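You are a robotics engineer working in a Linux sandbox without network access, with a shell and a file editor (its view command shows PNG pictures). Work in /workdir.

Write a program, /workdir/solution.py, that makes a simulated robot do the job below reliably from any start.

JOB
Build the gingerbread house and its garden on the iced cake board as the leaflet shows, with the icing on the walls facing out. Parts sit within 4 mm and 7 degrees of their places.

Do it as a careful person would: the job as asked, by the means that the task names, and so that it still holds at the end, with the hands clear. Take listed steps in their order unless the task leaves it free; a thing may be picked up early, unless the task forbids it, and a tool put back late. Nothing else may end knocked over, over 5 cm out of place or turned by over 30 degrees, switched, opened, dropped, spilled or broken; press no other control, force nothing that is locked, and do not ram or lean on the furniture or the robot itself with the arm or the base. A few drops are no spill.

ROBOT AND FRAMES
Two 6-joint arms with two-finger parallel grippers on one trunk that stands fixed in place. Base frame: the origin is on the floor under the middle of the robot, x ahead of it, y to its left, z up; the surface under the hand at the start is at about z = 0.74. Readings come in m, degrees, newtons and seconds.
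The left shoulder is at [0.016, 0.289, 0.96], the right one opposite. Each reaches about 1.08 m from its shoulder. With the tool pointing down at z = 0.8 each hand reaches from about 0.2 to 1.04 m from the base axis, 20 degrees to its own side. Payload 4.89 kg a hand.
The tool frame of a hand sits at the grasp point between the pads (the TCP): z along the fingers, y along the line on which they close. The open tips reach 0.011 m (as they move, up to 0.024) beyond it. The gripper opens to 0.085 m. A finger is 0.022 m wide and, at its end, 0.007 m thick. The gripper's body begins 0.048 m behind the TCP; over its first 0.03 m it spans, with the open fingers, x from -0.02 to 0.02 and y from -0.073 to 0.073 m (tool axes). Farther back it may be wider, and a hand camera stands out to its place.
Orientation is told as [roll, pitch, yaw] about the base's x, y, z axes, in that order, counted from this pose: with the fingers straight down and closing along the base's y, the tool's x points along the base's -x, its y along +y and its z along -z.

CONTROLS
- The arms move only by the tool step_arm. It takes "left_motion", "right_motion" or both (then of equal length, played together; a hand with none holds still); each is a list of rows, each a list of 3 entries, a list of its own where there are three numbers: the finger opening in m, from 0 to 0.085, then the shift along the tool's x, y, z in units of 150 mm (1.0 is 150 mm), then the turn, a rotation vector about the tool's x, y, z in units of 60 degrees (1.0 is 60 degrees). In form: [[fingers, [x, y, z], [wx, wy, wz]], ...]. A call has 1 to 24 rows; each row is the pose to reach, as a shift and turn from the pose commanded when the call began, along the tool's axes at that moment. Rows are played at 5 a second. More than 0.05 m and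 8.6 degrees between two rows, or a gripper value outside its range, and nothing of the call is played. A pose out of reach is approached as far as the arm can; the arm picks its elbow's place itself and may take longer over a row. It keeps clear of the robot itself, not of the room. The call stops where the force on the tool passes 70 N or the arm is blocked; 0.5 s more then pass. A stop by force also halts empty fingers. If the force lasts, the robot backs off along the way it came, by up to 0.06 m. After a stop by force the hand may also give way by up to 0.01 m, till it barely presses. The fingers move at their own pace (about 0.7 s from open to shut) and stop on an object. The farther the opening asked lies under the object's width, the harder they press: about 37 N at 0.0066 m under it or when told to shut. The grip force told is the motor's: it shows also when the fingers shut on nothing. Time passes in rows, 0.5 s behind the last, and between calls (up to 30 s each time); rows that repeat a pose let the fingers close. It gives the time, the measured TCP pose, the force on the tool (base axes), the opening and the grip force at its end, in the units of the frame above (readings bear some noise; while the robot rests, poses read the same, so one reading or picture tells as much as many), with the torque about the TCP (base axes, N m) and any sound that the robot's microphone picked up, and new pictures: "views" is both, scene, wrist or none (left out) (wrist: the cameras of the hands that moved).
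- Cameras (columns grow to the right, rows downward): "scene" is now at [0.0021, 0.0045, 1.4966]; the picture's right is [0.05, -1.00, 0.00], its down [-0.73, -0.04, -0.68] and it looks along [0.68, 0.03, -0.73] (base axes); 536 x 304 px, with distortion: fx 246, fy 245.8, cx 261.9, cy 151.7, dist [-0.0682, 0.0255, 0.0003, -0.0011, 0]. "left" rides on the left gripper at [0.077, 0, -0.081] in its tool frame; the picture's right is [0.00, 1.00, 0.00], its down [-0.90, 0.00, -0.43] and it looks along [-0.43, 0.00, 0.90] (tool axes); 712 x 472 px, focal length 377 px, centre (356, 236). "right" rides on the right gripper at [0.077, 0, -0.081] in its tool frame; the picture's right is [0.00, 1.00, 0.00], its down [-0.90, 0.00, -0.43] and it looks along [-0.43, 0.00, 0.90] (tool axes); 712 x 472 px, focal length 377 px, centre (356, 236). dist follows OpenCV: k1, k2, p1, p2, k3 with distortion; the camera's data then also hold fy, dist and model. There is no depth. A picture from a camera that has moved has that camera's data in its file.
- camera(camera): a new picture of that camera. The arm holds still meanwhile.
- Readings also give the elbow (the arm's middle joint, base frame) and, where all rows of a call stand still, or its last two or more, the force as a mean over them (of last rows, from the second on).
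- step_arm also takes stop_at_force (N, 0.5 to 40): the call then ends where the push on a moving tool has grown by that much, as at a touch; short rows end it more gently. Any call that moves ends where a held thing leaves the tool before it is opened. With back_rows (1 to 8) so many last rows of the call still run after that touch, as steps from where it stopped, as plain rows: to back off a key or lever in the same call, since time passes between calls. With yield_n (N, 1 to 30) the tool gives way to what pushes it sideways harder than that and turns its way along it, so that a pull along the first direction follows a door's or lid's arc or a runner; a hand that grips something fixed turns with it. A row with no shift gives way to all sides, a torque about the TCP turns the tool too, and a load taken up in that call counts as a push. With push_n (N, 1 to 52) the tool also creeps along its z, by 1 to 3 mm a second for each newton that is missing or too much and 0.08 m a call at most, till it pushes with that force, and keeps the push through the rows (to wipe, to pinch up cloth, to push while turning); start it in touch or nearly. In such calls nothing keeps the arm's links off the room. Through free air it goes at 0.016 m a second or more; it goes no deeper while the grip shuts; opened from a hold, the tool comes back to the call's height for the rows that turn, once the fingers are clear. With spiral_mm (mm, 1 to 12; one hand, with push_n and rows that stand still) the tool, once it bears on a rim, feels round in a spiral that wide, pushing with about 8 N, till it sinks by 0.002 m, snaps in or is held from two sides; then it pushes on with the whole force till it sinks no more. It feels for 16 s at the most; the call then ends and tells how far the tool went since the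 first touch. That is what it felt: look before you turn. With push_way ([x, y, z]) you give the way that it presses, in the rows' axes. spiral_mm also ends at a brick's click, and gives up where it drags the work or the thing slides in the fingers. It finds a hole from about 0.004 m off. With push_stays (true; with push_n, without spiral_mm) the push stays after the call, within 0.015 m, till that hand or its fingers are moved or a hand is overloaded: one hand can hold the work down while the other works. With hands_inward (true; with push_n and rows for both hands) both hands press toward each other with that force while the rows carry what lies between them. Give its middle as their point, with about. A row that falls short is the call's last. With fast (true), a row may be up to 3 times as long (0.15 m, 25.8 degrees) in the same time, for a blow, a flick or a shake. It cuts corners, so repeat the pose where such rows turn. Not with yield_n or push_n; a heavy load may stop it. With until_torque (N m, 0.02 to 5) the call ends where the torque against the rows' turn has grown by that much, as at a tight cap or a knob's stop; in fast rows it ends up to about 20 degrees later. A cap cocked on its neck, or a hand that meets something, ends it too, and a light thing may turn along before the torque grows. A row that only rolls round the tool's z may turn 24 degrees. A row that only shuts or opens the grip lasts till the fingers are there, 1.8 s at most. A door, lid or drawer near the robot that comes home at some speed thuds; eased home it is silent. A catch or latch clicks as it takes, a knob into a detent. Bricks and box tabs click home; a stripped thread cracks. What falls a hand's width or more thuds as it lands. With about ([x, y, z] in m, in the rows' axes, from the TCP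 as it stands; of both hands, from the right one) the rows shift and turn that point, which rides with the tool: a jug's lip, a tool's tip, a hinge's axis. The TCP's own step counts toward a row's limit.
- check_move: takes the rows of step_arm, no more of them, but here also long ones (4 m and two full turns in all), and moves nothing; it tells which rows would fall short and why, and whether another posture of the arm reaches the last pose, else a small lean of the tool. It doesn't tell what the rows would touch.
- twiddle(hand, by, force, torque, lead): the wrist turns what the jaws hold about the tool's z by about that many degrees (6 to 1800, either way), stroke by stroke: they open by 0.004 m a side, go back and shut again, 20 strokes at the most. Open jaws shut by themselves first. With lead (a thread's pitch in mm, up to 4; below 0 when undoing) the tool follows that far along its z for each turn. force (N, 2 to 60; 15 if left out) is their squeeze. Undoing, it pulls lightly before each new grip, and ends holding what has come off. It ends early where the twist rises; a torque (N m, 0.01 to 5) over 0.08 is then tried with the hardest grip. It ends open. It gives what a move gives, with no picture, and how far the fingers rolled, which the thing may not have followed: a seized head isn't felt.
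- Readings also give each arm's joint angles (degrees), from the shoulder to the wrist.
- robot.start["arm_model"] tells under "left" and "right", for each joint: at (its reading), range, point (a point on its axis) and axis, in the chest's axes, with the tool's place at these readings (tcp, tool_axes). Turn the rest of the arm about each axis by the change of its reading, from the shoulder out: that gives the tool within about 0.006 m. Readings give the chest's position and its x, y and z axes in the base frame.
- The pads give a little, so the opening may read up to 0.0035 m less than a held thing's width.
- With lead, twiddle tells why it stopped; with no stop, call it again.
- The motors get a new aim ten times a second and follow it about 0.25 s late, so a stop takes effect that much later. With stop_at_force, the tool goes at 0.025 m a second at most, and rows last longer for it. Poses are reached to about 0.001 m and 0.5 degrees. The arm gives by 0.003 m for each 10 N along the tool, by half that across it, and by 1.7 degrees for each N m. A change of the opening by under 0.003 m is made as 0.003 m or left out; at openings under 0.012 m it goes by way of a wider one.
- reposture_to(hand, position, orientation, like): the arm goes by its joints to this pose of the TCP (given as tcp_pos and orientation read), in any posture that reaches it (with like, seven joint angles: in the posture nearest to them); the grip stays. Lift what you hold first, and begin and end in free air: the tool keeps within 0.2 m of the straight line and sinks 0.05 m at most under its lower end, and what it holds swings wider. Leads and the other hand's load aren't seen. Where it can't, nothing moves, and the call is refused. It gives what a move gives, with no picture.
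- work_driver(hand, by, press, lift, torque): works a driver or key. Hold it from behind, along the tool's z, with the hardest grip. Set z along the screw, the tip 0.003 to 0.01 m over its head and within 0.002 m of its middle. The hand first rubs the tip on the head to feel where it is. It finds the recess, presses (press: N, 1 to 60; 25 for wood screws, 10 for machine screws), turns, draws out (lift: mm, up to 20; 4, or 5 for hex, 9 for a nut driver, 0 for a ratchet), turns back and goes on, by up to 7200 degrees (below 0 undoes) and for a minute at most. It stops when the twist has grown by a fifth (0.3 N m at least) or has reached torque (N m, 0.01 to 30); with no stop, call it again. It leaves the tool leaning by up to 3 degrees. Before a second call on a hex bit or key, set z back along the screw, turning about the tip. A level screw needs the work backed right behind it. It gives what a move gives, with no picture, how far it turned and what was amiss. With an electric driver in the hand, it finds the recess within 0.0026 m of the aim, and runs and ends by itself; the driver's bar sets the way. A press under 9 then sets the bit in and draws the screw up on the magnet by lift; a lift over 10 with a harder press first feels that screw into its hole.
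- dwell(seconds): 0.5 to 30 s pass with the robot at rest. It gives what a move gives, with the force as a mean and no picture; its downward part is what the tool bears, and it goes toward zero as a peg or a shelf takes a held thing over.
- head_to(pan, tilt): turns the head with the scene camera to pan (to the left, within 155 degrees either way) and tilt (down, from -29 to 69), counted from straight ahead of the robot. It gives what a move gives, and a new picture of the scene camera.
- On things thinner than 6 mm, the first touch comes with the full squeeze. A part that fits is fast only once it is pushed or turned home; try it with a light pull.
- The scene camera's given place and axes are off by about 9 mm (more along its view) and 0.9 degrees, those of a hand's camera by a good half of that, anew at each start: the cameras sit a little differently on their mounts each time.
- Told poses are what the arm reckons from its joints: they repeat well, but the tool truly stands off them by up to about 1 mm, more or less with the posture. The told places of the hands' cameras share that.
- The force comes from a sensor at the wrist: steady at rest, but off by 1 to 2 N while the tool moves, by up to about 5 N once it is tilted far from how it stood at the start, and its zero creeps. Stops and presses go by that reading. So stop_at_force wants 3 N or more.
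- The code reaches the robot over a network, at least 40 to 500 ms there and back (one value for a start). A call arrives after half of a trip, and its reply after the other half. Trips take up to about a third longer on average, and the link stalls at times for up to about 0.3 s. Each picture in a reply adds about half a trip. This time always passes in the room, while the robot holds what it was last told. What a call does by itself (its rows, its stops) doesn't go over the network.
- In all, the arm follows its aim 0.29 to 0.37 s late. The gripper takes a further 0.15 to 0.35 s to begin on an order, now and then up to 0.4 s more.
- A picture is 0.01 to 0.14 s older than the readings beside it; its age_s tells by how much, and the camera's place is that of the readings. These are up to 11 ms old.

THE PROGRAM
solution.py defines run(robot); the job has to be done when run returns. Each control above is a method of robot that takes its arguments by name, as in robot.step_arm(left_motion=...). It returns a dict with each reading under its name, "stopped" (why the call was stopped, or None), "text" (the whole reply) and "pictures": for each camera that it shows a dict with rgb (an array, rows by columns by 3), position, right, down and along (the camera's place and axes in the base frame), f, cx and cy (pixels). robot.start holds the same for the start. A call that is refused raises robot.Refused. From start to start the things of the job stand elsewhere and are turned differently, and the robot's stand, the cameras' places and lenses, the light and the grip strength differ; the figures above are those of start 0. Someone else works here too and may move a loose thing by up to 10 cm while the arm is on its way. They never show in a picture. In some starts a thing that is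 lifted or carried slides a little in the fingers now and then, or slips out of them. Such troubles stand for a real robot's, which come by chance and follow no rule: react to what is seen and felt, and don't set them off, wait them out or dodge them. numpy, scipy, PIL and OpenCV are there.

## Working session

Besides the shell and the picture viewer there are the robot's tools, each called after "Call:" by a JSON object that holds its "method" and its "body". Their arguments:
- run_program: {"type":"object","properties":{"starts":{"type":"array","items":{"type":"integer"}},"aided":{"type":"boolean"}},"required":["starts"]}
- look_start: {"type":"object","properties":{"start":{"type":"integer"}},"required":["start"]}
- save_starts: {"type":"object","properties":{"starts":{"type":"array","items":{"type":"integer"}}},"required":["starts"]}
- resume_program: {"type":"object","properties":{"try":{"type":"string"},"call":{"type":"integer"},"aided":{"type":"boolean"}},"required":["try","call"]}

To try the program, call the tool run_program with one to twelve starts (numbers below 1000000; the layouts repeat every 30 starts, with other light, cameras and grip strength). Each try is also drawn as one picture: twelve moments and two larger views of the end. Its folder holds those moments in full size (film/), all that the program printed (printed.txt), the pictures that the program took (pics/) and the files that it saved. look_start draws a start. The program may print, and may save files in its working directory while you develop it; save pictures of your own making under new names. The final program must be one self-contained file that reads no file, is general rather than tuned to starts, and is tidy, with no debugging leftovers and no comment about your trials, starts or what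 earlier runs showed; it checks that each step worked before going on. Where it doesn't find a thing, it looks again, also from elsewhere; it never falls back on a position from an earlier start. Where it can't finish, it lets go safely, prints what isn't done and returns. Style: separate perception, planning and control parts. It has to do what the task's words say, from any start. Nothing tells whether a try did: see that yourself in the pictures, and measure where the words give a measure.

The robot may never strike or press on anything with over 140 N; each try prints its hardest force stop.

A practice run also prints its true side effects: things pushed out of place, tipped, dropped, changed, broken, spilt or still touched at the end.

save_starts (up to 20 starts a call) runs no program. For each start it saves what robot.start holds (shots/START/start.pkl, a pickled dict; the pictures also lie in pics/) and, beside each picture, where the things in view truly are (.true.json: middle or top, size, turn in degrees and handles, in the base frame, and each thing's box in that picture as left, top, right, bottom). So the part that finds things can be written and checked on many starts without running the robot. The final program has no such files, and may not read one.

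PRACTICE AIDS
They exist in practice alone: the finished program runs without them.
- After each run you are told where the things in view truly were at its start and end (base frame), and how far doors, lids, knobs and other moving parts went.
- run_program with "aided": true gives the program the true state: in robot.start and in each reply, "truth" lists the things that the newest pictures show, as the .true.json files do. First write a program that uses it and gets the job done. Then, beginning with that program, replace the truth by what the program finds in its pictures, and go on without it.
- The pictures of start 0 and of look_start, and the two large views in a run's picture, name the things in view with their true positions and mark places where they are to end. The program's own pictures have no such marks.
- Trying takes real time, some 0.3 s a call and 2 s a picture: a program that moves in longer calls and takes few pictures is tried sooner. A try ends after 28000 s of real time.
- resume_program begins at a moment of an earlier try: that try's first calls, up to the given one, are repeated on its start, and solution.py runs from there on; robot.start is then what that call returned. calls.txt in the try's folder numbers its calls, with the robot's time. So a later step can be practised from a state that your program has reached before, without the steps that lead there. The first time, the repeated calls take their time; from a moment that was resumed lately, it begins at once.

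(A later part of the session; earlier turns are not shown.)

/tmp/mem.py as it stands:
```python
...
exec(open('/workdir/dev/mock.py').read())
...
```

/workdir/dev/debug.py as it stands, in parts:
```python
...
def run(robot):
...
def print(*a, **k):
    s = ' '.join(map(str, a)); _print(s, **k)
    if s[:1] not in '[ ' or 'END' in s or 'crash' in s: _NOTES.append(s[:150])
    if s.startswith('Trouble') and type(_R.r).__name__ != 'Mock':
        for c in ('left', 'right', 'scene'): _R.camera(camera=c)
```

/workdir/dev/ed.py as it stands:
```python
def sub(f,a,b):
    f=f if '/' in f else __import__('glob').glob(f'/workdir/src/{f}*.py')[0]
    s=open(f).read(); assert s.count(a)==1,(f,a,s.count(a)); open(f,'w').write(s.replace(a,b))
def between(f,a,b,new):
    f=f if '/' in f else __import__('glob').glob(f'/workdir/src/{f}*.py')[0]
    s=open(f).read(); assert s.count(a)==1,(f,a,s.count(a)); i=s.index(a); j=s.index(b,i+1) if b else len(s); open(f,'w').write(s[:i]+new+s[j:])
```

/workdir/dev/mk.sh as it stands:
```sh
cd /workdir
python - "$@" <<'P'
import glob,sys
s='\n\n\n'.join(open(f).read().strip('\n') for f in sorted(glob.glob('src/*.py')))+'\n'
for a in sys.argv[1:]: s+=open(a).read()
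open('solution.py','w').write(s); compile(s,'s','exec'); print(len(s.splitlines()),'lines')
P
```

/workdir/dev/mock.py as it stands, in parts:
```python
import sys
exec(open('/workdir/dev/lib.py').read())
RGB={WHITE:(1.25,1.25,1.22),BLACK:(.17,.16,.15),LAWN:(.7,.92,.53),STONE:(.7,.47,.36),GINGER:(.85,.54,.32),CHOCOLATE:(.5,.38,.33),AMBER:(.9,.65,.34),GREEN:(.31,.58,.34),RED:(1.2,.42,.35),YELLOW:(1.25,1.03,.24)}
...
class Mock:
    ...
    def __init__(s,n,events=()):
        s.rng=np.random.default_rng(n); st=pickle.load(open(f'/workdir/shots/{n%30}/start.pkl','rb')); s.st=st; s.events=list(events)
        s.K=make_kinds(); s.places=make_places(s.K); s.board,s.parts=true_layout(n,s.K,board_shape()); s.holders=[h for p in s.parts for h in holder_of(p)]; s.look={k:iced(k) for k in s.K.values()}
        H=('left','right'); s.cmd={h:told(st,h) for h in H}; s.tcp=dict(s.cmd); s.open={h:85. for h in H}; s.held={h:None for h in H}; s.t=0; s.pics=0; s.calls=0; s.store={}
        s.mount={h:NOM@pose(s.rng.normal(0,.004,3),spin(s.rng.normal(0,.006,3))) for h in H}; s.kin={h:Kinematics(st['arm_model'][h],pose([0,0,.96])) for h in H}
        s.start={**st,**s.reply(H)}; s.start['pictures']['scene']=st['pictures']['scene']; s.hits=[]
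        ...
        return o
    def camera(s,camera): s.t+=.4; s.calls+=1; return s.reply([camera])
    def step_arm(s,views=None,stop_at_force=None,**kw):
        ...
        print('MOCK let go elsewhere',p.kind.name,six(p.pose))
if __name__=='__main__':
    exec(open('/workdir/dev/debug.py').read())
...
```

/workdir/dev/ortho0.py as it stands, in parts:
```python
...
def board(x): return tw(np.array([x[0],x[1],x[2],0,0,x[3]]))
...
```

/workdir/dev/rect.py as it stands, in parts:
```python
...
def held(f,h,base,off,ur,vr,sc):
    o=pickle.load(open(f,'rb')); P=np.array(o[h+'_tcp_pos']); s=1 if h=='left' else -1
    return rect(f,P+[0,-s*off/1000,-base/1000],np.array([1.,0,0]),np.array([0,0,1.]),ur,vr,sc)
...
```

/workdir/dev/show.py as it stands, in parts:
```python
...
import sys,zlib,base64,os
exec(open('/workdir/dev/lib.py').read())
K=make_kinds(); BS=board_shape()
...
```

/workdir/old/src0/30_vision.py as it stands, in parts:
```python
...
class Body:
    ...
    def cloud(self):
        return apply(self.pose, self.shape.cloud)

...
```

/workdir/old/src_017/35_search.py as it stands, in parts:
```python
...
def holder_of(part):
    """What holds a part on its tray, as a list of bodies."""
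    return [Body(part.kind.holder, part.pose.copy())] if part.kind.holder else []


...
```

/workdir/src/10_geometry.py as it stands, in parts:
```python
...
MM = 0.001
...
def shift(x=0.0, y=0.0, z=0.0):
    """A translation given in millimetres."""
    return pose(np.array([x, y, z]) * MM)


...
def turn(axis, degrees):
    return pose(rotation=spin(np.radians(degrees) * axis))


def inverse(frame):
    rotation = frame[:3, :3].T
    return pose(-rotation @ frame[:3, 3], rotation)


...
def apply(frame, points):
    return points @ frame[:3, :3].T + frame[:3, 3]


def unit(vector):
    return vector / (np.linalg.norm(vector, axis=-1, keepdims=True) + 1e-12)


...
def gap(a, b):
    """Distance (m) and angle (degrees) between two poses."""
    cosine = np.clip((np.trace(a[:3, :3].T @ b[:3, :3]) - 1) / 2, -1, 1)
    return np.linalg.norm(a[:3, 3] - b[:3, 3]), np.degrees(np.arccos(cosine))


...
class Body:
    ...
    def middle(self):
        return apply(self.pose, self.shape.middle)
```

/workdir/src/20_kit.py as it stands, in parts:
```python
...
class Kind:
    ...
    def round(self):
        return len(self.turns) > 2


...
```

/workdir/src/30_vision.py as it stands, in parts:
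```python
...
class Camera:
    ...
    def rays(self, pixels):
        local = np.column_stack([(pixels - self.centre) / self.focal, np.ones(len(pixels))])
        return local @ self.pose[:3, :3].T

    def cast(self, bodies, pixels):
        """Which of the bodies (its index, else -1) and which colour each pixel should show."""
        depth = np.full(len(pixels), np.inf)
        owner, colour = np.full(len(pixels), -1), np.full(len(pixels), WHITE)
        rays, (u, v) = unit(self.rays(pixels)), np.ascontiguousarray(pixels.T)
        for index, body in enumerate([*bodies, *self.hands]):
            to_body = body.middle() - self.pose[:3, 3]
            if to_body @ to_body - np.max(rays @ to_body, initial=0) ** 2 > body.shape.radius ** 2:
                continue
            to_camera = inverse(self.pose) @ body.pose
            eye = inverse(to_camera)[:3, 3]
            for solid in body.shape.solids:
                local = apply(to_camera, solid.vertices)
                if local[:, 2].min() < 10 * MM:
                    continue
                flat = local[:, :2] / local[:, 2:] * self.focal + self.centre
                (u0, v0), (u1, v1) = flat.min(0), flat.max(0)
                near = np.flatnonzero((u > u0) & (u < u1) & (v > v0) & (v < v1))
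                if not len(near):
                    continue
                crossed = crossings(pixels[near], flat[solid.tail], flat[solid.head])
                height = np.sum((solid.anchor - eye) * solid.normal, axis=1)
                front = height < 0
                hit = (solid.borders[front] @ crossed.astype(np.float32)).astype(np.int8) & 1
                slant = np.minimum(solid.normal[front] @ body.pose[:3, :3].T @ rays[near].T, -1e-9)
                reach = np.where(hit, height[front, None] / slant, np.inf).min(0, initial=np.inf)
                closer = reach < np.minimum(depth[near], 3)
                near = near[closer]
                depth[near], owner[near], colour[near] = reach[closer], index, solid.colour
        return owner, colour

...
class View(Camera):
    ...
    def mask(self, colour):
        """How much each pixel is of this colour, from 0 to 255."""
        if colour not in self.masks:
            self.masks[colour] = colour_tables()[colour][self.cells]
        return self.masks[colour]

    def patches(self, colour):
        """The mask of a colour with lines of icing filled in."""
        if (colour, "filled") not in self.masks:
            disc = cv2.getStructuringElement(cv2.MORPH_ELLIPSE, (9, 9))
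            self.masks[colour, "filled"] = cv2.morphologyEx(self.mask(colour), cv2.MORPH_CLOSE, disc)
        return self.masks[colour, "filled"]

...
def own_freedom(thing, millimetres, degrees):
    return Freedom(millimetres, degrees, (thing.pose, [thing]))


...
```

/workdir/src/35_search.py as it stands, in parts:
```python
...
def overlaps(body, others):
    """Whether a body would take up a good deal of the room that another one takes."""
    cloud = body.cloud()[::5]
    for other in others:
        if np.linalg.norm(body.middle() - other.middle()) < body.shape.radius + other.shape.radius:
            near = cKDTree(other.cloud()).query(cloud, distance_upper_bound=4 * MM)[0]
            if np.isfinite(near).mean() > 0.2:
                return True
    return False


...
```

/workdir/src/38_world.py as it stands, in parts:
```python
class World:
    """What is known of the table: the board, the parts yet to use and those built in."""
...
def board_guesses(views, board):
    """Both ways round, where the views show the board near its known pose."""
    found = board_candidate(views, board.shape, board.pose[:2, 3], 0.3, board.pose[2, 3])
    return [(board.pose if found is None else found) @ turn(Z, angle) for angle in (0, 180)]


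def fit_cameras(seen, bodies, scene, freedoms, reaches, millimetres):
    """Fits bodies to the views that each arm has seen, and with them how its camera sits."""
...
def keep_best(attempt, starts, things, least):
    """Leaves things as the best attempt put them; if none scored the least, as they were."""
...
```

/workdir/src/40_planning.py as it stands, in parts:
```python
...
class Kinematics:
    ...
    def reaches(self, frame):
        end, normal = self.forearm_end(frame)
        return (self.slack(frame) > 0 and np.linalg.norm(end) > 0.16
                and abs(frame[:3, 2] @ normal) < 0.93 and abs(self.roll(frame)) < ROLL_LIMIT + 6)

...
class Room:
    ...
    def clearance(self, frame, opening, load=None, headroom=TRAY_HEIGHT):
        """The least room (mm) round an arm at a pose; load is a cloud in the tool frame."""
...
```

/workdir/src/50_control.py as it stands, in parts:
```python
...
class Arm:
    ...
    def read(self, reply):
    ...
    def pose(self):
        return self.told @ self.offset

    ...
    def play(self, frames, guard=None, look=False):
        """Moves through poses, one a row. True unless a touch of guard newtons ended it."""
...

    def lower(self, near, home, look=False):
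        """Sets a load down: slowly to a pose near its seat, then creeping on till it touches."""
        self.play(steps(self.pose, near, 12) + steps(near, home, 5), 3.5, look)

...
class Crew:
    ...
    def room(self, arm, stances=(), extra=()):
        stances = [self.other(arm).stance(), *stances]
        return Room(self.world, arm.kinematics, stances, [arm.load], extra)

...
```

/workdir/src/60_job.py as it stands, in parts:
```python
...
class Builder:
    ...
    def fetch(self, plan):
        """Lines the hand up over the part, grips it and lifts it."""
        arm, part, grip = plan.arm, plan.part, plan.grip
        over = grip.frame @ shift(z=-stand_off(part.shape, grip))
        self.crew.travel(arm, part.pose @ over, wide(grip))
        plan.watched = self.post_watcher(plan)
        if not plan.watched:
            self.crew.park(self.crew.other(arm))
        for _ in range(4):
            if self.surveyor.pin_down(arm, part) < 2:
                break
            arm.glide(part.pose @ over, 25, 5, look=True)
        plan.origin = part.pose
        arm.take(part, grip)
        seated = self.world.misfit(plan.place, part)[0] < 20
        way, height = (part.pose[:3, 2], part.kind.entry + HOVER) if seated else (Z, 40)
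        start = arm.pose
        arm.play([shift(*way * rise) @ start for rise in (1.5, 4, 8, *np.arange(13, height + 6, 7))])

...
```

```bash
cd /workdir && python - <<'E'
exec(open('dev/ed.py').read())
sub('/workdir/dev/mock.py',"[h for p in s.parts for h in holder_of(p)]","[Body(p.kind.holder,p.pose) for p in s.parts if p.kind.holder]; s.home={p:p.pose for p in s.parts}")
sub('/workdir/dev/mock.py',"    def camera(s,camera):","    def head_to(s,pan,tilt): s.calls+=1; return {'pictures':{'scene':s.st['pictures']['scene']}}\n    def camera(s,camera):")
between('/workdir/dev/mock.py',"if __name__=='__main__':",None,'''def ev_move(name,dx,dy,a):
    def e(s,h):
        for p in s.parts:
            if p.kind.name.startswith(name) and not s.held[h] and s.open[h]<80 and s.t>60 and np.linalg.norm(p.middle()-s.tcp[h][:3,3])<.1:
                m=pose(p.middle()); p.pose=shift(dx,dy)@m@turn(Z,a)@inverse(m)@p.pose; print('EVENT moved',name); return True
    return e
def ev_board(dx,dy,a,cond):
    def e(s,h):
        if cond(s,h):
            M=shift(dx,dy)@s.board.pose@turn(Z,a)@inverse(s.board.pose)
            for p in [p for p in s.parts if np.all(np.abs(apply(inverse(s.board.pose),p.middle())[:2])<(.145,.105)) and not any(x and x[0] is p for x in s.held.values())]+[s.board]: p.pose=M@p.pose
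            print('EVENT board'); return True
    return e
def ev_slip(name,where=None,told=True,height=.006):
    def e(s,h):
        if s.held[h] and s.held[h][0].kind.name.startswith(name):
            p=s.held[h][0]
            if p.pose[2,3]>s.home[p][2,3]+height:
                s.held[h]=None; p.pose=s.home[p] if where is None else where(s,p); print('EVENT slip',name)
                return 'the held thing left the tool' if told else True
    return e
def ev_knock(name,d):
    def e(s,h):
        for p in s.parts:
            if p.kind.name.startswith(name) and not any(s.held.values()) and gap(p.pose,s.home[p])[0]>.1:
                p.pose=p.pose@d; print('EVENT knock',name); return True
    return e
def lying(rot,x,y,a,z=0):
    def f(s,p):
        T=turn(Z,a)@rot@pose(-p.shape.middle); c=s.board.pose[:3,3]
        return pose([c[0]+x,c[1]+y,.74+z*MM-apply(T,p.shape.corners)[:,2].min()])@T
    return f
EV={'':lambda:[],
 'a':lambda:[ev_move('ridge',-60,10,30),ev_move('roof',-8,3,5),ev_slip('door'),ev_slip('green',told=False),ev_slip('fence',told=False),ev_knock('low',shift(0,5,2))],
 'b':lambda:[ev_board(-40,20,10,lambda s,h:s.calls==3),ev_board(20,-25,-5,lambda s,h:s.held[h] and s.tcp[h][2,3]>.86),ev_board(-30,10,8,lambda s,h:len(s.errs)==12 and s.held[h]),ev_knock('roof',shift(5,0,3))],
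}
if os.path.exists('/workdir/dev/events.py'): exec(open('/workdir/dev/events.py').read())
if __name__=='__main__':
    exec(open('/workdir/dev/debug.py').read())
    for a in sys.argv[1:]:
        n,_,ev=a.partition(':'); n=int(n)
        m=Mock(n,EV[ev]()); m.errs=[]; t=time.time()
        try: run(m)
        finally: pickle.dump((m.store,_SN),open(f'/tmp/mock{n}.pkl','wb')); _SN.clear()
        print('MOCK',n,'placed',len(m.errs),'maxerr',np.max(m.errs,0) if m.errs else 0,'sim',round(m.t),'pics',m.pics,'calls',m.calls,'hits',sorted(set(m.hits)),'real',round(time.time()-t),flush=True)
''')
sub('/workdir/dev/mock.py',"import sys\n","import sys,os\n")
E
export OMP_NUM_THREADS=1 OPENBLAS_NUM_THREADS=1; (python dev/mock.py 0:a > /tmp/m0.txt 2>&1 & python dev/mock.py 5:b > /tmp/m4.txt 2>&1; wait); grep -hv '^\[.*   \|^    ' /tmp/m0.txt /tmp/m4.txt | cut -c1-170
```

```text
[20 48s c15] search 4 side w:1.20 side w:1.28 door g:1.25 window:1.27 roof p:0.98 ridge :0.98
[20 48s c15] search 4 low tr:0.96 low tr:0.95 fence:0.97 tall t:0.94 tall t:0.93 fence:0.97 yellow:0.81 chimne:0.81 green :0.90 red gu:0.87 lollip:0.94 roof p:0.99
[20 48s c17] PLAN 0 side wall left lean 0 at [ 0. -0. 67.] rolls 77 -60 cost 5.0
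[37 80s c20] PLAN 1 side wall left lean 0 at [-0.  0. 67.] rolls -102 -57 cost 7.8
[53 107s c22] PLAN 2 window gable left lean 0 at [ 0. -0. 94.] rolls 80 34 cost 5.5
[71 145s c25] PLAN 3 door gable left lean 0 at [ 0. -0. 94.] rolls 79 28 cost 4.4
EVENT slip door
Trouble: the door gable slipped out of the fingers.
[87 178s c29] search 4 roof p:0.84 ridge :0.82 door g:1.24
[87 178s c29] PLAN 3 door gable left lean 0 at [-0.  0. 94.] rolls -101 -152 cost 5.6
[105 215s c32] PLAN 4 ridge bar left lean 0 at [-0.  0. 31.] rolls -1 -59 cost 5.0
EVENT moved ridge
Trouble: the ridge bar isn't where it was.
[117 243s c34] search 4 roof p:0.96 ridge :0.98
[117 243s c34] PLAN 4 ridge bar left lean 0 at [ 0. -0. 31.] rolls -150 -59 cost 6.2
[134 276s c38] PLAN 5 roof panel left lean 14 at [ 2.9  1.7 33.9] rolls 113 -39 cost 10.7
EVENT moved roof
[153 316s c42] PLAN 6 roof panel right lean 0 at [ 0. -0. 32.] rolls 89 71 cost 4.9
[169 344s c47] PLAN 7 chimney right lean 0 at [ 0. -0. 44.] rolls 40 46 cost 3.9
[186 372s c51] PLAN 8 green gumdrop right lean 0 at [ 0.  -0.  26.5] rolls 74 74 cost 6.9
EVENT slip green
Trouble: the green gumdrop doesn't sit in the fingers as it should.
[210 421s c55] search 4 low tr:0.94 low tr:0.94 fence:0.95 tall t:0.94 tall t:0.93 fence:0.94 yellow:0.81 red gu:0.84 lollip:0.89 green :0.88
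[210 421s c56] PLAN 8 green gumdrop right lean 0 at [ 0.  -0.  26.5] rolls 43 74 cost 7.0
[226 449s c60] PLAN 9 yellow gumdrop right lean 0 at [ 0.  -0.  26.5] rolls 66 72 cost 7.0
[242 475s c65] PLAN 10 red gumdrop right lean 0 at [ 0.  -0.  26.5] rolls 79 69 cost 7.6
[258 503s c69] PLAN 11 low tree half right lean 0 at [ 0. -0. 66.] rolls 83 -15 cost 8.0
EVENT knock low
[275 532s c73] PLAN 12 low tree half right lean 0 at [-0.  0. 66.] rolls -91 -20 cost 8.0
[292 562s c77] PLAN 13 tall tree half right lean 0 at [ 0. -0. 86.] rolls 82 74 cost 7.2
Trouble: the tall tree half doesn't seem to sit in its place.
[318 614s c84] search 4 
[324 628s c86] search 4 fence:0.89 tall t:0.94 fence:0.91 lollip:0.91
[331 646s c88] search 4 
[342 676s c90] search 4 
[342 676s c91] search 4 fence:0.93 tall t:0.89 fence:0.95 lollip:0.88
[352 703s c93] search 4 
[352 703s c93] search 4 fence:0.87 tall t:0.92 fence:0.90 lollip:0.90
[364 734s c95] search 4 
[364 734s c95] search 4 fence:0.88 tall t:0.92 fence:0.89 lollip:0.78
[374 761s c98] search 4 
[374 761s c98] search 3 
[374 761s c98] PLAN 13 tall tree half right lean 0 at [-0.  0. 86.] rolls -91 -107 cost 7.6
[400 820s c104] search 4 
[411 847s c107] search 4 
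[411 847s c107] search 4 fence:0.95 fence:0.95 lollip:0.91
[421 874s c109] search 4 
[421 874s c109] search 4 fence:0.87 fence:0.91 lollip:0.92
[433 905s c111] search 4 
[433 905s c111] search 4 fence:0.90 fence:0.87 lollip:0.79
[443 932s c114] search 4 
[443 932s c114] search 3 
[443 932s c114] PLAN 15 fence right lean 0 at [-0. -0. 31.] rolls 6 67 cost 6.2
EVENT slip fence
Trouble: the fence doesn't sit in the fingers as it should.
[469 995s c119] search 4 fence:0.94 lollip:0.89 fence:0.96
[469 995s c119] PLAN 15 fence right lean 0 at [-0. -0. 34.] rolls 7 66 cost 7.0
[486 1025s c123] PLAN 16 fence right lean 0 at [-0. -0. 31.] rolls 6 63 cost 6.3
[504 1059s c128] PLAN 17 lollipop right lean 0 at [-0.  -0.  80.3] rolls 7 61 cost 5.2
[533 1125s c139] inspect 8 side w:0.8/0.7/0.98 side w:0.3/0.6/0.98 window:0.6/0.3/0.99 door g:0.8/0.3/0.97 ridge :0.5/1.2/0.92 roof p:0.2/0.3/0.99 roof p:0.8/0.2/0.99 chi
[539 1138s c140] search 4 
[550 1164s c142] search 4 
[550 1164s c142] search 4 
[560 1191s c144] search 4 
[560 1191s c144] search 4 
[572 1222s c146] search 4 
[572 1222s c146] search 4 
[582 1249s c149] search 4 
[582 1249s c149] search 3 
[594 1282s c156] inspect 8 side w:1.0/0.8/0.97 side w:0.4/0.9/0.97 window:0.7/0.3/0.98 door g:0.8/0.3/0.96 ridge :0.5/1.2/0.92 roof p:0.3/0.4/0.99 roof p:0.8/0.2/0.99 chi
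Not done: a low tree half is 5.5 mm and 1° off.
Not done: the place of a tall tree half isn't filled.
17 of 18 parts are built in.
[596 1286s c156] END built 17
MOCK 0 placed 18 maxerr [2.9 2.  3.4 1.9 2.  1.9] sim 1286 pics 319 calls 596 hits [(78, 'left', 'door gable'), (193, 'right', 'green gumdrop'), (200, 'right', 'green gum
EVENT board
[28 71s c17] search 4 side w:1.23 side w:1.25 door g:1.24 window:1.28 roof p:0.99 ridge :0.98
[28 71s c17] search 4 low tr:0.95 low tr:0.96 fence:0.97 tall t:0.93 tall t:0.95 fence:0.96 yellow:0.80 chimne:0.80 green :0.88 red gu:0.88 lollip:0.96 roof p:0.99
[28 71s c19] PLAN 0 side wall left lean 0 at [ 0. -0. 67.] rolls 79 11 cost 4.2
EVENT board
Followed board [734.7  91.9 748.3  -0.    0.  -94.1]
[57 130s c24] PLAN 1 side wall left lean 0 at [-0.  0. 67.] rolls -100 14 cost 8.3
[74 158s c27] PLAN 2 window gable left lean 0 at [-0.  0. 94.] rolls -98 -79 cost 5.4
[91 192s c30] PLAN 3 door gable left lean 0 at [-0.  0. 94.] rolls -99 -78 cost 4.7
[108 224s c33] PLAN 4 ridge bar left lean 0 at [-0.  0. 31.] rolls 10 11 cost 4.7
[125 254s c35] PLAN 5 roof panel left lean 0 at [ 0. -0. 32.] rolls 78 -7 cost 5.4
EVENT knock roof
Trouble: the roof panel doesn't seem to sit in its place.
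[150 303s c41] search 4 roof p:0.98
[150 303s c41] PLAN 5 roof panel left lean 14 at [ 3.4 -0.  33.9] rolls 4 4 cost 5.3
[166 329s c44] PLAN 6 roof panel right lean 0 at [-0.  0. 32.] rolls -78 -22 cost 5.5
[183 361s c49] PLAN 7 chimney right lean 14 at [ 2.4 -2.4 45.9] rolls 39 32 cost 6.6
[200 388s c53] PLAN 8 green gumdrop right lean 14 at [-2.4 -2.4 28.4] rolls -53 -32 cost 8.4
[217 415s c58] PLAN 9 yellow gumdrop right lean 0 at [-0.  -0.  26.5] rolls -27 -32 cost 7.7
[234 441s c63] PLAN 10 red gumdrop right lean 0 at [-0.  -0.  26.5] rolls -76 -33 cost 8.0
[251 468s c66] PLAN 11 low tree half right lean 14 at [ 3.4  0.  61.9] rolls -90 -125 cost 11.7
EVENT board
Followed board [705.1 101.6 748.1  -0.   -0.  -86. ]
[276 521s c77] PLAN 12 low tree half right lean 0 at [ 0. -0. 66.] rolls 79 73 cost 7.5
[295 553s c81] PLAN 13 tall tree half right lean 14 at [ 3.4 -0.  87.9] rolls 84 -33 cost 10.4
[313 588s c86] PLAN 14 tall tree half right lean 0 at [-0.  0. 86.] rolls -95 -17 cost 7.7
[331 624s c91] PLAN 15 fence right lean 0 at [-0. -0. 31.] rolls 2 -32 cost 6.3
[348 652s c95] PLAN 16 fence right lean 0 at [-0. -0. 31.] rolls 2 -25 cost 5.9
[364 682s c99] PLAN 17 lollipop right lean 0 at [-0.  -0.  80.3] rolls 2 -19 cost 4.2
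[394 745s c110] inspect 8 side w:1.0/0.5/0.97 side w:0.7/0.5/0.99 window:0.8/0.2/0.98 door g:0.7/0.4/0.98 ridge :0.6/0.5/0.91 roof p:0.9/0.4/0.99 roof p:0.7/0.2/0.99 chim
18 of 18 parts are built in.
[396 749s c110] END built 18
MOCK 5 placed 19 maxerr [2.5 2.6 2.4 2.3 1.1 0.9] sim 749 pics 198 calls 396 hits [] real 134
```

```bash
cd /workdir && export OMP_NUM_THREADS=1 OPENBLAS_NUM_THREADS=1; python - <<'E'
exec(open('dev/lib.py').read())
w=World(); B=[Body(p.kind.shape,p.pose) for p in w.places]
for p,b in zip(w.places,B):
    print(p.kind.name,round(max(np.isfinite(cKDTree(o.cloud()).query(b.cloud()[::5],distance_upper_bound=4*MM)[0]).mean() for o in B if o is not b),2),end='; ')
exec(open('dev/ed.py').read())
sub('35','np.isfinite(near).mean() > 0.2','np.isfinite(near).mean() > 0.45')
sub('30','''            to_body = body.middle() - self.pose[:3, 3]
            if to_body @ to_body - np.max(rays @ to_body, initial=0) ** 2 > body.shape.radius ** 2:''','''            to_body = body.middle() - self.pose[:3, 3]
            if to_body @ to_body - np.max(rays @ to_body, initial=0) ** 2 > body.shape.radius ** 2:''')
sub('30','''                slant = np.minimum(solid.normal[front] @ body.pose[:3, :3].T @ rays[near].T, -1e-9)
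''','''                slant = np.minimum(solid.normal[front] @ body.pose[:3, :3].T @ rays[near].T, -1e-9)
''')
E
sed -n '112p;147p' src/30_vision.py; sed -n 166p src/40_planning.py; sed -n '57p;77p;210p' src/60_job.py
```

```text
side wall 0.11; side wall 0.11; window gable 0.09; door gable 0.09; ridge bar 0.07; roof panel 0.05; roof panel 0.05; chimney 0.16; green gumdrop 0.33; yellow gumdrop 0.33; red gumdrop 0.36; low tree half 0.3; low tree half 0.3; tall tree half 0.28; tall tree half 0.28; fence 0.0; fence 0.0; lollipop 0.0;         area = faces[:, 6] * np.sum(unit(to_eye) * faces[:, 3:6], axis=1) / np.sum(to_eye ** 2, axis=1)
            self.masks[colour, "filled"] = cv2.morphologyEx(self.mask(colour), cv2.MORPH_CLOSE, disc)
            if not kinematics.reaches(frame) or room.clearance(frame, opening, load, floor) < wanted:
                fit_cameras({arm: views}, [board], [board], [own_freedom(board, *spread)], reaches, 6)
        if not keep_best(attempt, [world.board.pose, *board_guesses(views, world.board)], site, 0.6):
        arm.play([shift(*way * rise) @ start for rise in (1.5, 4, 8, *np.arange(13, height + 6, 7))])
```

```bash
cd /workdir && export OMP_NUM_THREADS=1 OPENBLAS_NUM_THREADS=1; python - <<'E'
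exec(open('dev/ed.py').read())
sub('30','''        area = faces[:, 6] * np.sum(unit(to_eye) * faces[:, 3:6], axis=1) / np.sum(to_eye ** 2, axis=1)
''','''        facing = np.sum(unit(to_eye) * faces[:, 3:6], axis=1)
        area = faces[:, 6] * facing / np.sum(to_eye ** 2, axis=1)
''')
sub('30','''            disc = cv2.getStructuringElement(cv2.MORPH_ELLIPSE, (9, 9))
            self.masks[colour, "filled"] = cv2.morphologyEx(self.mask(colour), cv2.MORPH_CLOSE, disc)''','''            mask, disc = self.mask(colour), cv2.getStructuringElement(cv2.MORPH_ELLIPSE, (9, 9))
            self.masks[colour, "filled"] = cv2.morphologyEx(mask, cv2.MORPH_CLOSE, disc)''')
sub('40','''            if not kinematics.reaches(frame) or room.clearance(frame, opening, load, floor) < wanted:''','''            if (not kinematics.reaches(frame)
                    or room.clearance(frame, opening, load, floor) < wanted):''')
sub('60','''                fit_cameras({arm: views}, [board], [board], [own_freedom(board, *spread)], reaches, 6)''','''                freedoms = [own_freedom(board, *spread)]
                fit_cameras({arm: views}, [board], [board], freedoms, reaches, 6)''')
sub('60','''        if not keep_best(attempt, [world.board.pose, *board_guesses(views, world.board)], site, 0.6):''','''        starts = [world.board.pose, *board_guesses(views, world.board)]
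        if not keep_best(attempt, starts, site, 0.6):''')
sub('60','''        start = arm.pose
        arm.play([shift(*way * rise) @ start for rise in (1.5, 4, 8, *np.arange(13, height + 6, 7))])''','''        arm.lift(way, height)''')
sub('50','''    def lower(self''','''    def lift(self, way, height):
        """Draws a load so many millimetres along a direction, gently at first."""
        self.play([shift(*way * rise) @ self.pose for rise in (1.5, 4, 8, *range(13, height + 6, 7))])

    def lower(self''')
sub('50','''        self.play([shift(*way * rise) @ self.pose for rise in (1.5, 4, 8, *range(13, height + 6, 7))])''','''        rises = 1.5, 4, 8, *range(13, height + 6, 7)
        self.play([shift(*way * rise) @ self.pose for rise in rises])''')
E
sh dev/mk.sh dev/debug.py; cat /tmp/mem.py; /usr/bin/time -v python dev/mock.py 7 2>&1 | grep 'Maximum res\|MOCK\|Trouble'
```

```text
2135 lines
import resource,sys
sys.argv=['x']
__name__='m'
exec(open('/workdir/dev/mock.py').read())
print('import',rss()); m=Mock(3); m.errs=[]; print('mock',rss())
b=Builder(m); print('builder',rss()); colour_tables(); print('tables',rss())
o=Builder.search
def s(self,c):
    print('before search',rss()); o(self,c); print('after',rss(),[len(x.layers) for x in c])
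Builder.search=s
b.survey(); print('survey',rss())
for p in b.world.places[:2]: b.fill(p); print(rss())
```

Call:
{"method": "run_program", "body": {"starts": [128,129,130,131,132,133,134,135,136,137,138,139]}}

```text
start 128: the program ran to its end; ended at 849 s after 406 calls; force stops 0; side effects: none; picture: runs/018_start128/film.png
truly, at the start (base frame, m): iced cake board middle [0.642, 0.03, 0.752], turned 80.0 degrees; side wall middle [0.64, 0.375, 0.781], turned -90.0 degrees; side wall middle [0.69, 0.375, 0.781], turned -90.0 degrees; door gable middle [0.75, 0.375, 0.799], turned -90.0 degrees; window gable middle [0.81, 0.375, 0.799], turned -90.0 degrees; roof panel middle [0.552, 0.451, 0.761], turned -87.0 degrees; roof panel middle [0.59, -0.28, 0.761], turned -90.0 degrees; chocolate ridge bar middle [0.665, 0.25, 0.763], turned -90.0 degrees; gumdrop middle [0.695, -0.33, 0.777], turned -90.0 degrees; gumdrop middle [0.695, -0.18, 0.777], turned -90.0 degrees; gumdrop middle [0.695, -0.28, 0.777], turned -90.0 degrees; wafer chimney middle [0.695, -0.23, 0.785], turned -90.0 degrees; swirl lollipop middle [0.696, -0.38, 0.794], turned -90.0 degrees; low tree half middle [0.76, -0.195, 0.78], turned -90.0 degrees; tall tree half middle [0.81, -0.195, 0.789], turned -90.0 degrees; low tree half middle [0.76, -0.28, 0.78], turned -90.0 degrees
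truly, at the end (base frame, m): iced cake board middle [0.642, 0.03, 0.752], turned 80.0 degrees; side wall middle [0.606, -0.009, 0.779], turned -10.0 degrees; side wall middle [0.623, 0.079, 0.779], turned 170.0 degrees; door gable middle [0.659, 0.027, 0.797], turned 79.0 degrees; window gable middle [0.571, 0.043, 0.797], turned -100.0 degrees; roof panel middle [0.625, 0.085, 0.825], turned 170.0 degrees; roof panel middle [0.606, -0.016, 0.825], turned -10.0 degrees; chocolate ridge bar middle [0.615, 0.035, 0.846], turned -101.0 degrees; gumdrop middle [0.662, 0.026, 0.863], turned -25.0 degrees; gumdrop middle [0.63, 0.032, 0.863], turned -86.0 degrees; gumdrop middle [0.598, 0.038, 0.863], turned -55.0 degrees; wafer chimney middle [0.568, 0.043, 0.871], turned -56.0 degrees; swirl lollipop middle [0.733, 0.135, 0.789], turned -101.0 degrees; low tree half middle [0.594, -0.075, 0.778], turned -100.0 degrees; tall tree half middle [0.635, 0.145, 0.787], turned -10.0 degrees; low tree half middle [0.634, 0.145, 0.778], turned -100.0 degrees
                                                                                                                                                                                                                                                                                                                                                                                                                                                      
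                                                                                                                                                                                                                                                                                                                                                                                                                                                                                                                    
                                                                                                                                                                                                                                                                                                                                                                                                                                                                                                                    
                                                                                                                                                                                                                                                                                                                                                                                                                                                                                                                    
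                                                                                                                                                                                                                                                                                                                                                                                                                                                                                                                    
18 of 18 parts are built in.
[406 849s c91] END built 18

start 129: the program ran to its end; ended at 799 s after 418 calls; force stops 0; side effects: none; picture: runs/018_start129/film.png
truly, at the start (base frame, m): iced cake board middle [0.585, 0.027, 0.752], turned -89.0 degrees; side wall middle [0.537, 0.377, 0.781], turned -85.0 degrees; side wall middle [0.587, 0.382, 0.781], turned -85.0 degrees; door gable middle [0.647, 0.387, 0.799], turned -85.0 degrees; window gable middle [0.707, 0.392, 0.799], turned -85.0 degrees; roof panel middle [0.443, 0.384, 0.761], turned 113.0 degrees; roof panel middle [0.49, -0.28, 0.761], turned -90.0 degrees; chocolate ridge bar middle [0.573, 0.255, 0.763], turned -85.0 degrees; gumdrop middle [0.595, -0.33, 0.777], turned -90.0 degrees; gumdrop middle [0.595, -0.18, 0.777], turned -90.0 degrees; gumdrop middle [0.595, -0.28, 0.777], turned -90.0 degrees; wafer chimney middle [0.595, -0.23, 0.785], turned -90.0 degrees; swirl lollipop middle [0.596, -0.38, 0.794], turned -90.0 degrees; low tree half middle [0.66, -0.195, 0.78], turned -90.0 degrees; tall tree half middle [0.71, -0.195, 0.789], turned -90.0 degrees; low tree half middle [0.66, -0.28, 0.78], turned -90.0 degrees
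truly, at the end (base frame, m): iced cake board middle [0.585, 0.027, 0.752], turned -89.0 degrees; side wall middle [0.612, 0.072, 0.779], turned -179.0 degrees; side wall middle [0.614, -0.017, 0.779], turned 1.0 degrees; door gable middle [0.568, 0.027, 0.797], turned -89.0 degrees; window gable middle [0.657, 0.028, 0.797], turned -89.0 degrees; roof panel middle [0.612, 0.079, 0.825], turned -179.0 degrees; roof panel middle [0.613, -0.024, 0.825], turned 1.0 degrees; chocolate ridge bar middle [0.613, 0.027, 0.846], turned -89.0 degrees; gumdrop middle [0.566, 0.026, 0.863], turned -12.0 degrees; gumdrop middle [0.597, 0.027, 0.863], turned -75.0 degrees; gumdrop middle [0.628, 0.027, 0.863], turned -74.0 degrees; wafer chimney middle [0.662, 0.029, 0.871], turned -73.0 degrees; swirl lollipop middle [0.518, -0.096, 0.789], turned -89.0 degrees; low tree half middle [0.611, 0.14, 0.778], turned -89.0 degrees; tall tree half middle [0.611, 0.14, 0.787], turned 1.0 degrees; low tree half middle [0.615, -0.084, 0.778], turned -89.0 degrees
                                                                                                                                                                                                                                                                                                                                                                                                           
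                                                                                                                                                                                                                                                                                                                                                                                                                                                                                                                    
                                                                                                                                                                                                                                                                                                                                                                                                                                                                                                                    
                                                                                                                                                                                                                                                                                                                                                                                                                                                                                                                    
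                                                                                                                                                                                                                                                                                                                                                                                                                                                                                                                    
Trouble: the ridge bar isn't where it was.
18 of 18 parts are built in.
[418 799s c94] END built 18

start 130: the program ran to its end; ended at 877 s after 401 calls; force stops 0; side effects: none; picture: runs/018_start130/film.png
truly, at the start (base frame, m): iced cake board middle [0.594, 0.081, 0.752], turned -84.0 degrees; side wall middle [0.54, 0.425, 0.781], turned -90.0 degrees; side wall middle [0.59, 0.425, 0.781], turned -90.0 degrees; door gable middle [0.65, 0.425, 0.799], turned -90.0 degrees; window gable middle [0.71, 0.425, 0.799], turned -90.0 degrees; roof panel middle [0.455, 0.455, 0.761], turned 95.0 degrees; roof panel middle [0.49, -0.23, 0.761], turned -90.0 degrees; chocolate ridge bar middle [0.565, 0.3, 0.763], turned -90.0 degrees; gumdrop middle [0.595, -0.28, 0.777], turned -90.0 degrees; gumdrop middle [0.595, -0.13, 0.777], turned -90.0 degrees; gumdrop middle [0.595, -0.23, 0.777], turned -90.0 degrees; wafer chimney middle [0.595, -0.18, 0.785], turned -90.0 degrees; swirl lollipop middle [0.596, -0.33, 0.794], turned -90.0 degrees; low tree half middle [0.66, -0.145, 0.78], turned -90.0 degrees; tall tree half middle [0.71, -0.145, 0.789], turned -90.0 degrees; low tree half middle [0.66, -0.23, 0.78], turned -90.0 degrees
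truly, at the end (base frame, m): iced cake board middle [0.594, 0.081, 0.752], turned -84.0 degrees; side wall middle [0.616, 0.129, 0.779], turned -174.0 degrees; side wall middle [0.626, 0.039, 0.779], turned 6.0 degrees; door gable middle [0.576, 0.08, 0.797], turned -84.0 degrees; window gable middle [0.666, 0.089, 0.797], turned -84.0 degrees; roof panel middle [0.615, 0.135, 0.825], turned -174.0 degrees; roof panel middle [0.627, 0.033, 0.825], turned 6.0 degrees; chocolate ridge bar middle [0.622, 0.084, 0.846], turned -84.0 degrees; gumdrop middle [0.574, 0.08, 0.863], turned -39.0 degrees; gumdrop middle [0.605, 0.082, 0.863], turned -70.0 degrees; gumdrop middle [0.637, 0.087, 0.863], turned -69.0 degrees; wafer chimney middle [0.669, 0.088, 0.871], turned -69.0 degrees; swirl lollipop middle [0.536, -0.045, 0.789], turned -84.0 degrees; low tree half middle [0.61, 0.196, 0.778], turned -84.0 degrees; tall tree half middle [0.632, -0.028, 0.787], turned -173.0 degrees; low tree half middle [0.632, -0.028, 0.778], turned -84.0 degrees
                                                                                                                                                                                                                                                                                                                                                                                                                                                      
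                                                                                                                                                                                                                                                                                                                                                                                                                                                                                                                    
                                                                                                                                                                                                                                                                                                                                                                                                                                                                                                                    
                                                                                                                                                                                                                                                                                                                                                                                                                                                                                                                    
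                                                                                                                                                                                                                                                                                                                                                                                                                                                                                                                    
18 of 18 parts are built in.
[401 877s c93] END built 18

start 131: the program ran to its end; ended at 811 s after 426 calls; force stops 0; side effects: none; picture: runs/018_start131/film.png
truly, at the start (base frame, m): iced cake board middle [0.722, 0.083, 0.752], turned -170.0 degrees; side wall middle [0.69, 0.425, 0.781], turned -90.0 degrees; side wall middle [0.74, 0.425, 0.781], turned -90.0 degrees; door gable middle [0.8, 0.425, 0.799], turned -90.0 degrees; window gable middle [0.86, 0.425, 0.799], turned -90.0 degrees; roof panel middle [0.586, 0.485, 0.761], turned -177.0 degrees; roof panel middle [0.64, -0.23, 0.761], turned -90.0 degrees; chocolate ridge bar middle [0.677, 0.305, 0.763], turned -83.0 degrees; gumdrop middle [0.745, -0.28, 0.777], turned -90.0 degrees; gumdrop middle [0.745, -0.13, 0.777], turned -90.0 degrees; gumdrop middle [0.745, -0.23, 0.777], turned -90.0 degrees; wafer chimney middle [0.745, -0.18, 0.785], turned -90.0 degrees; swirl lollipop middle [0.746, -0.33, 0.794], turned -90.0 degrees; low tree half middle [0.81, -0.145, 0.78], turned -90.0 degrees; tall tree half middle [0.86, -0.145, 0.789], turned -90.0 degrees; low tree half middle [0.81, -0.23, 0.78], turned -90.0 degrees
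truly, at the end (base frame, m): iced cake board middle [0.722, 0.083, 0.752], turned -170.0 degrees; side wall middle [0.771, 0.063, 0.779], turned 100.0 degrees; side wall middle [0.683, 0.048, 0.779], turned -80.0 degrees; door gable middle [0.719, 0.1, 0.797], turned -170.0 degrees; window gable middle [0.735, 0.011, 0.797], turned -170.0 degrees; roof panel middle [0.777, 0.064, 0.825], turned 100.0 degrees; roof panel middle [0.677, 0.046, 0.825], turned -80.0 degrees; chocolate ridge bar middle [0.726, 0.055, 0.846], turned -170.0 degrees; gumdrop middle [0.718, 0.102, 0.863], turned -66.0 degrees; gumdrop middle [0.723, 0.07, 0.863], turned -5.0 degrees; gumdrop middle [0.73, 0.04, 0.863], turned -67.0 degrees; wafer chimney middle [0.735, 0.009, 0.871], turned -65.0 degrees; swirl lollipop middle [0.589, 0.131, 0.789], turned 10.0 degrees; low tree half middle [0.838, 0.075, 0.778], turned 10.0 degrees; tall tree half middle [0.838, 0.075, 0.787], turned -80.0 degrees; low tree half middle [0.617, 0.036, 0.778], turned 10.0 degrees
                                                                                                                                                                                                                                                                                                                                                                                                                                                     
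                                                                                                                                                                                                                                                                                                                                                                                                                                                                                                                    
                                                                                                                                                                                                                                                                                                                                                                                                                                                                                                                    
                                                                                                                                                                                                                                                                                                                                                                                                                                                                                                                    
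                                                                                                                                                                                                                                                                                                                                                                                                                                                                                                                    
18 of 18 parts are built in.
[426 811s c100] END built 18

start 132: the program ran to its end; ended at 811 s after 422 calls; force stops 0; side effects: none; picture: runs/018_start132/film.png
truly, at the start (base frame, m): iced cake board middle [0.709, -0.027, 0.752], turned -91.0 degrees; side wall middle [0.64, 0.325, 0.781], turned -90.0 degrees; side wall middle [0.69, 0.325, 0.781], turned -90.0 degrees; door gable middle [0.75, 0.325, 0.799], turned -90.0 degrees; window gable middle [0.81, 0.325, 0.799], turned -90.0 degrees; roof panel middle [0.567, 0.325, 0.761], turned -90.0 degrees; roof panel middle [0.59, -0.33, 0.761], turned -90.0 degrees; chocolate ridge bar middle [0.665, 0.2, 0.763], turned -90.0 degrees; gumdrop middle [0.695, -0.38, 0.777], turned -90.0 degrees; gumdrop middle [0.695, -0.23, 0.777], turned -90.0 degrees; gumdrop middle [0.695, -0.33, 0.777], turned -90.0 degrees; wafer chimney middle [0.695, -0.28, 0.785], turned -90.0 degrees; swirl lollipop middle [0.696, -0.43, 0.794], turned -90.0 degrees; low tree half middle [0.76, -0.245, 0.78], turned -90.0 degrees; tall tree half middle [0.81, -0.245, 0.789], turned -90.0 degrees; low tree half middle [0.76, -0.33, 0.78], turned -90.0 degrees
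truly, at the end (base frame, m): iced cake board middle [0.709, -0.027, 0.752], turned -91.0 degrees; side wall middle [0.737, -0.073, 0.779], turned -1.0 degrees; door gable middle [0.692, -0.027, 0.797], turned -91.0 degrees; window gable middle [0.781, -0.028, 0.797], turned -91.0 degrees; roof panel middle [0.737, 0.023, 0.825], turned 179.0 degrees; roof panel middle [0.737, -0.079, 0.825], turned -1.0 degrees; chocolate ridge bar middle [0.737, -0.028, 0.846], turned -90.0 degrees; gumdrop middle [0.689, -0.028, 0.863], turned -14.0 degrees; gumdrop middle [0.721, -0.028, 0.863], turned -77.0 degrees; gumdrop middle [0.754, -0.028, 0.863], turned -76.0 degrees; wafer chimney middle [0.785, -0.028, 0.871], turned -75.0 degrees; swirl lollipop middle [0.635, -0.147, 0.789], turned -90.0 degrees; low tree half middle [0.737, 0.085, 0.778], turned -90.0 degrees; tall tree half middle [0.738, 0.085, 0.787], turned 0.0 degrees; low tree half middle [0.736, -0.139, 0.778], turned -91.0 degrees; tall tree half middle [0.736, -0.138, 0.787], turned -1.0 degrees
                                                                                                                                                                                                                                                                                                                                                                                                                                                      
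                                                                                                                                                                                                                                                                                                                                                                                                                                                                                                                    
                                                                                                                                                                                                                                                                                                                                                                                                                                                                                                                    
                                                                                                                                                                                                                                                                                                                                                                                                                                                                                                                    
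                                                                                                                                                                                                                                                                                                                                                                                                                                                                                                                    
18 of 18 parts are built in.
[422 811s c91] END built 18

start 133: the program ran to its end; ended at 1057 s after 473 calls; force stops 0; side effects: none; picture: runs/018_start133/film.png
truly, at the start (base frame, m): iced cake board middle [0.575, 0.037, 0.752], turned -177.0 degrees; side wall middle [0.517, 0.361, 0.781], turned -90.0 degrees; side wall middle [0.567, 0.362, 0.781], turned -90.0 degrees; door gable middle [0.627, 0.362, 0.799], turned -90.0 degrees; window gable middle [0.687, 0.362, 0.799], turned -90.0 degrees; roof panel middle [0.425, 0.387, 0.761], turned -61.0 degrees; roof panel middle [0.49, -0.28, 0.761], turned -90.0 degrees; chocolate ridge bar middle [0.62, 0.23, 0.763], turned -89.0 degrees; gumdrop middle [0.595, -0.33, 0.777], turned -90.0 degrees; gumdrop middle [0.595, -0.18, 0.777], turned -90.0 degrees; gumdrop middle [0.595, -0.28, 0.777], turned -90.0 degrees; wafer chimney middle [0.595, -0.23, 0.785], turned -90.0 degrees; swirl lollipop middle [0.596, -0.38, 0.794], turned -90.0 degrees; low tree half middle [0.66, -0.195, 0.78], turned -90.0 degrees; tall tree half middle [0.71, -0.195, 0.789], turned -90.0 degrees; low tree half middle [0.66, -0.28, 0.78], turned -90.0 degrees
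truly, at the end (base frame, m): iced cake board middle [0.575, 0.037, 0.752], turned -177.0 degrees; side wall middle [0.621, 0.011, 0.779], turned 92.0 degrees; side wall middle [0.532, 0.008, 0.779], turned -88.0 degrees; door gable middle [0.575, 0.054, 0.797], turned -178.0 degrees; window gable middle [0.579, -0.036, 0.797], turned -178.0 degrees; roof panel middle [0.628, 0.01, 0.825], turned 92.0 degrees; roof panel middle [0.526, 0.007, 0.825], turned -88.0 degrees; chocolate ridge bar middle [0.576, 0.01, 0.846], turned -178.0 degrees; gumdrop middle [0.575, 0.057, 0.863], turned -75.0 degrees; gumdrop middle [0.575, 0.025, 0.863], turned -75.0 degrees; gumdrop middle [0.577, -0.006, 0.863], turned -74.0 degrees; wafer chimney middle [0.577, -0.038, 0.871], turned -73.0 degrees; swirl lollipop middle [0.449, 0.101, 0.789], turned 3.0 degrees; low tree half middle [0.689, 0.014, 0.778], turned 3.0 degrees; tall tree half middle [0.689, 0.014, 0.787], turned -87.0 degrees; low tree half middle [0.464, 0.004, 0.778], turned 3.0 degrees
                                                                                                                                                                                                                                                                            
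                                                                                                                                                                                                                                                                                                                                                                                                                                                                                                                    
                                                                                                                                                                                                                                                                                                                                                                                                                                                                                                                    
                                                                                                                                                                                                                                                                                                                                                                                                                                                                                                                    
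                                                                                                                                                                                                                                                                                                                                                                                                                                                                                                                    
Trouble: the fence isn't where it was.
Trouble: the fence isn't where it was.
Not done: the place of a fence isn't filled.
Not done: the place of a fence isn't filled.
16 of 18 parts are built in.
[473 1057s c125] END built 16

start 134: the program ran to its end; ended at 858 s after 430 calls; force stops 0; side effects: none; picture: runs/018_start134/film.png
truly, at the start (base frame, m): iced cake board middle [0.624, 0.058, 0.752], turned 177.0 degrees; side wall middle [0.571, 0.433, 0.781], turned -89.0 degrees; side wall middle [0.621, 0.434, 0.781], turned -89.0 degrees; door gable middle [0.681, 0.434, 0.799], turned -89.0 degrees; window gable middle [0.741, 0.435, 0.799], turned -89.0 degrees; roof panel middle [0.462, 0.42, 0.761], turned -78.0 degrees; roof panel middle [0.545, -0.214, 0.761], turned 1.0 degrees; chocolate ridge bar middle [0.597, 0.309, 0.763], turned -89.0 degrees; gumdrop middle [0.645, -0.28, 0.777], turned -90.0 degrees; gumdrop middle [0.645, -0.13, 0.777], turned -90.0 degrees; gumdrop middle [0.645, -0.23, 0.777], turned -90.0 degrees; wafer chimney middle [0.645, -0.18, 0.785], turned -90.0 degrees; swirl lollipop middle [0.646, -0.33, 0.794], turned -90.0 degrees; low tree half middle [0.71, -0.145, 0.78], turned -90.0 degrees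; tall tree half middle [0.76, -0.145, 0.789], turned -90.0 degrees; low tree half middle [0.71, -0.23, 0.78], turned -90.0 degrees
truly, at the end (base frame, m): iced cake board middle [0.624, 0.058, 0.752], turned 177.0 degrees; side wall middle [0.667, 0.028, 0.779], turned 87.0 degrees; side wall middle [0.578, 0.033, 0.779], turned -92.0 degrees; door gable middle [0.625, 0.075, 0.797], turned 177.0 degrees; window gable middle [0.621, -0.015, 0.797], turned 177.0 degrees; roof panel middle [0.571, 0.033, 0.825], turned -93.0 degrees; roof panel middle [0.674, 0.028, 0.825], turned 87.0 degrees; chocolate ridge bar middle [0.623, 0.03, 0.846], turned 178.0 degrees; gumdrop middle [0.625, 0.078, 0.863], turned -78.0 degrees; gumdrop middle [0.623, 0.046, 0.863], turned -79.0 degrees; gumdrop middle [0.622, 0.015, 0.863], turned -79.0 degrees; wafer chimney middle [0.622, -0.017, 0.872], turned -77.0 degrees; swirl lollipop middle [0.505, 0.136, 0.789], turned -2.0 degrees; low tree half middle [0.734, 0.024, 0.778], turned -3.0 degrees; tall tree half middle [0.734, 0.025, 0.787], turned -93.0 degrees; low tree half middle [0.51, 0.036, 0.778], turned -3.0 degrees
                                                                                                                                                                                                                                                                                                                                                                                                                                                      
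                                                                                                                                                                                                                                                                                                                                                                                                                                                                                                                    
                                                                                                                                                                                                                                                                                                                                                                                                                                                                                                                    
                                                                                                                                                                                                                                                                                                                                                                                                                                                                                                                    
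                                                                                                                                                                                                                                                                                                                                                                                                                                                                                                                    
18 of 18 parts are built in.
[430 858s c97] END built 18

start 135: the program ran to its end; ended at 761 s after 398 calls; force stops 0; side effects: none; picture: runs/018_start135/film.png
truly, at the start (base frame, m): iced cake board middle [0.55, -0.024, 0.752], turned -89.0 degrees; side wall middle [0.54, 0.328, 0.781], turned -92.0 degrees; side wall middle [0.59, 0.327, 0.781], turned -92.0 degrees; door gable middle [0.65, 0.325, 0.799], turned -92.0 degrees; window gable middle [0.71, 0.323, 0.799], turned -92.0 degrees; roof panel middle [0.472, 0.424, 0.761], turned 88.0 degrees; roof panel middle [0.507, -0.294, 0.761], turned -105.0 degrees; chocolate ridge bar middle [0.493, 0.192, 0.763], turned 64.0 degrees; gumdrop middle [0.595, -0.38, 0.777], turned -90.0 degrees; gumdrop middle [0.595, -0.23, 0.777], turned -90.0 degrees; gumdrop middle [0.595, -0.33, 0.777], turned -90.0 degrees; wafer chimney middle [0.595, -0.28, 0.785], turned -90.0 degrees; swirl lollipop middle [0.596, -0.43, 0.794], turned -90.0 degrees; low tree half middle [0.66, -0.245, 0.78], turned -90.0 degrees; tall tree half middle [0.71, -0.245, 0.789], turned -90.0 degrees; low tree half middle [0.66, -0.33, 0.78], turned -90.0 degrees
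truly, at the end (base frame, m): iced cake board middle [0.55, -0.024, 0.752], turned -89.0 degrees; side wall middle [0.577, 0.022, 0.779], turned -179.0 degrees; side wall middle [0.578, -0.068, 0.779], turned 1.0 degrees; door gable middle [0.533, -0.023, 0.797], turned -90.0 degrees; window gable middle [0.623, -0.023, 0.797], turned -89.0 degrees; roof panel middle [0.578, -0.074, 0.825], turned 0.0 degrees; roof panel middle [0.578, 0.028, 0.825], turned -180.0 degrees; chocolate ridge bar middle [0.578, -0.023, 0.846], turned 90.0 degrees; gumdrop middle [0.53, -0.024, 0.863], turned -14.0 degrees; gumdrop middle [0.562, -0.023, 0.863], turned -76.0 degrees; gumdrop middle [0.594, -0.024, 0.863], turned -76.0 degrees; wafer chimney middle [0.627, -0.023, 0.871], turned -75.0 degrees; swirl lollipop middle [0.482, -0.145, 0.789], turned -89.0 degrees; low tree half middle [0.576, 0.089, 0.778], turned -89.0 degrees; tall tree half middle [0.575, 0.089, 0.787], turned 1.0 degrees; low tree half middle [0.58, -0.135, 0.778], turned -89.0 degrees
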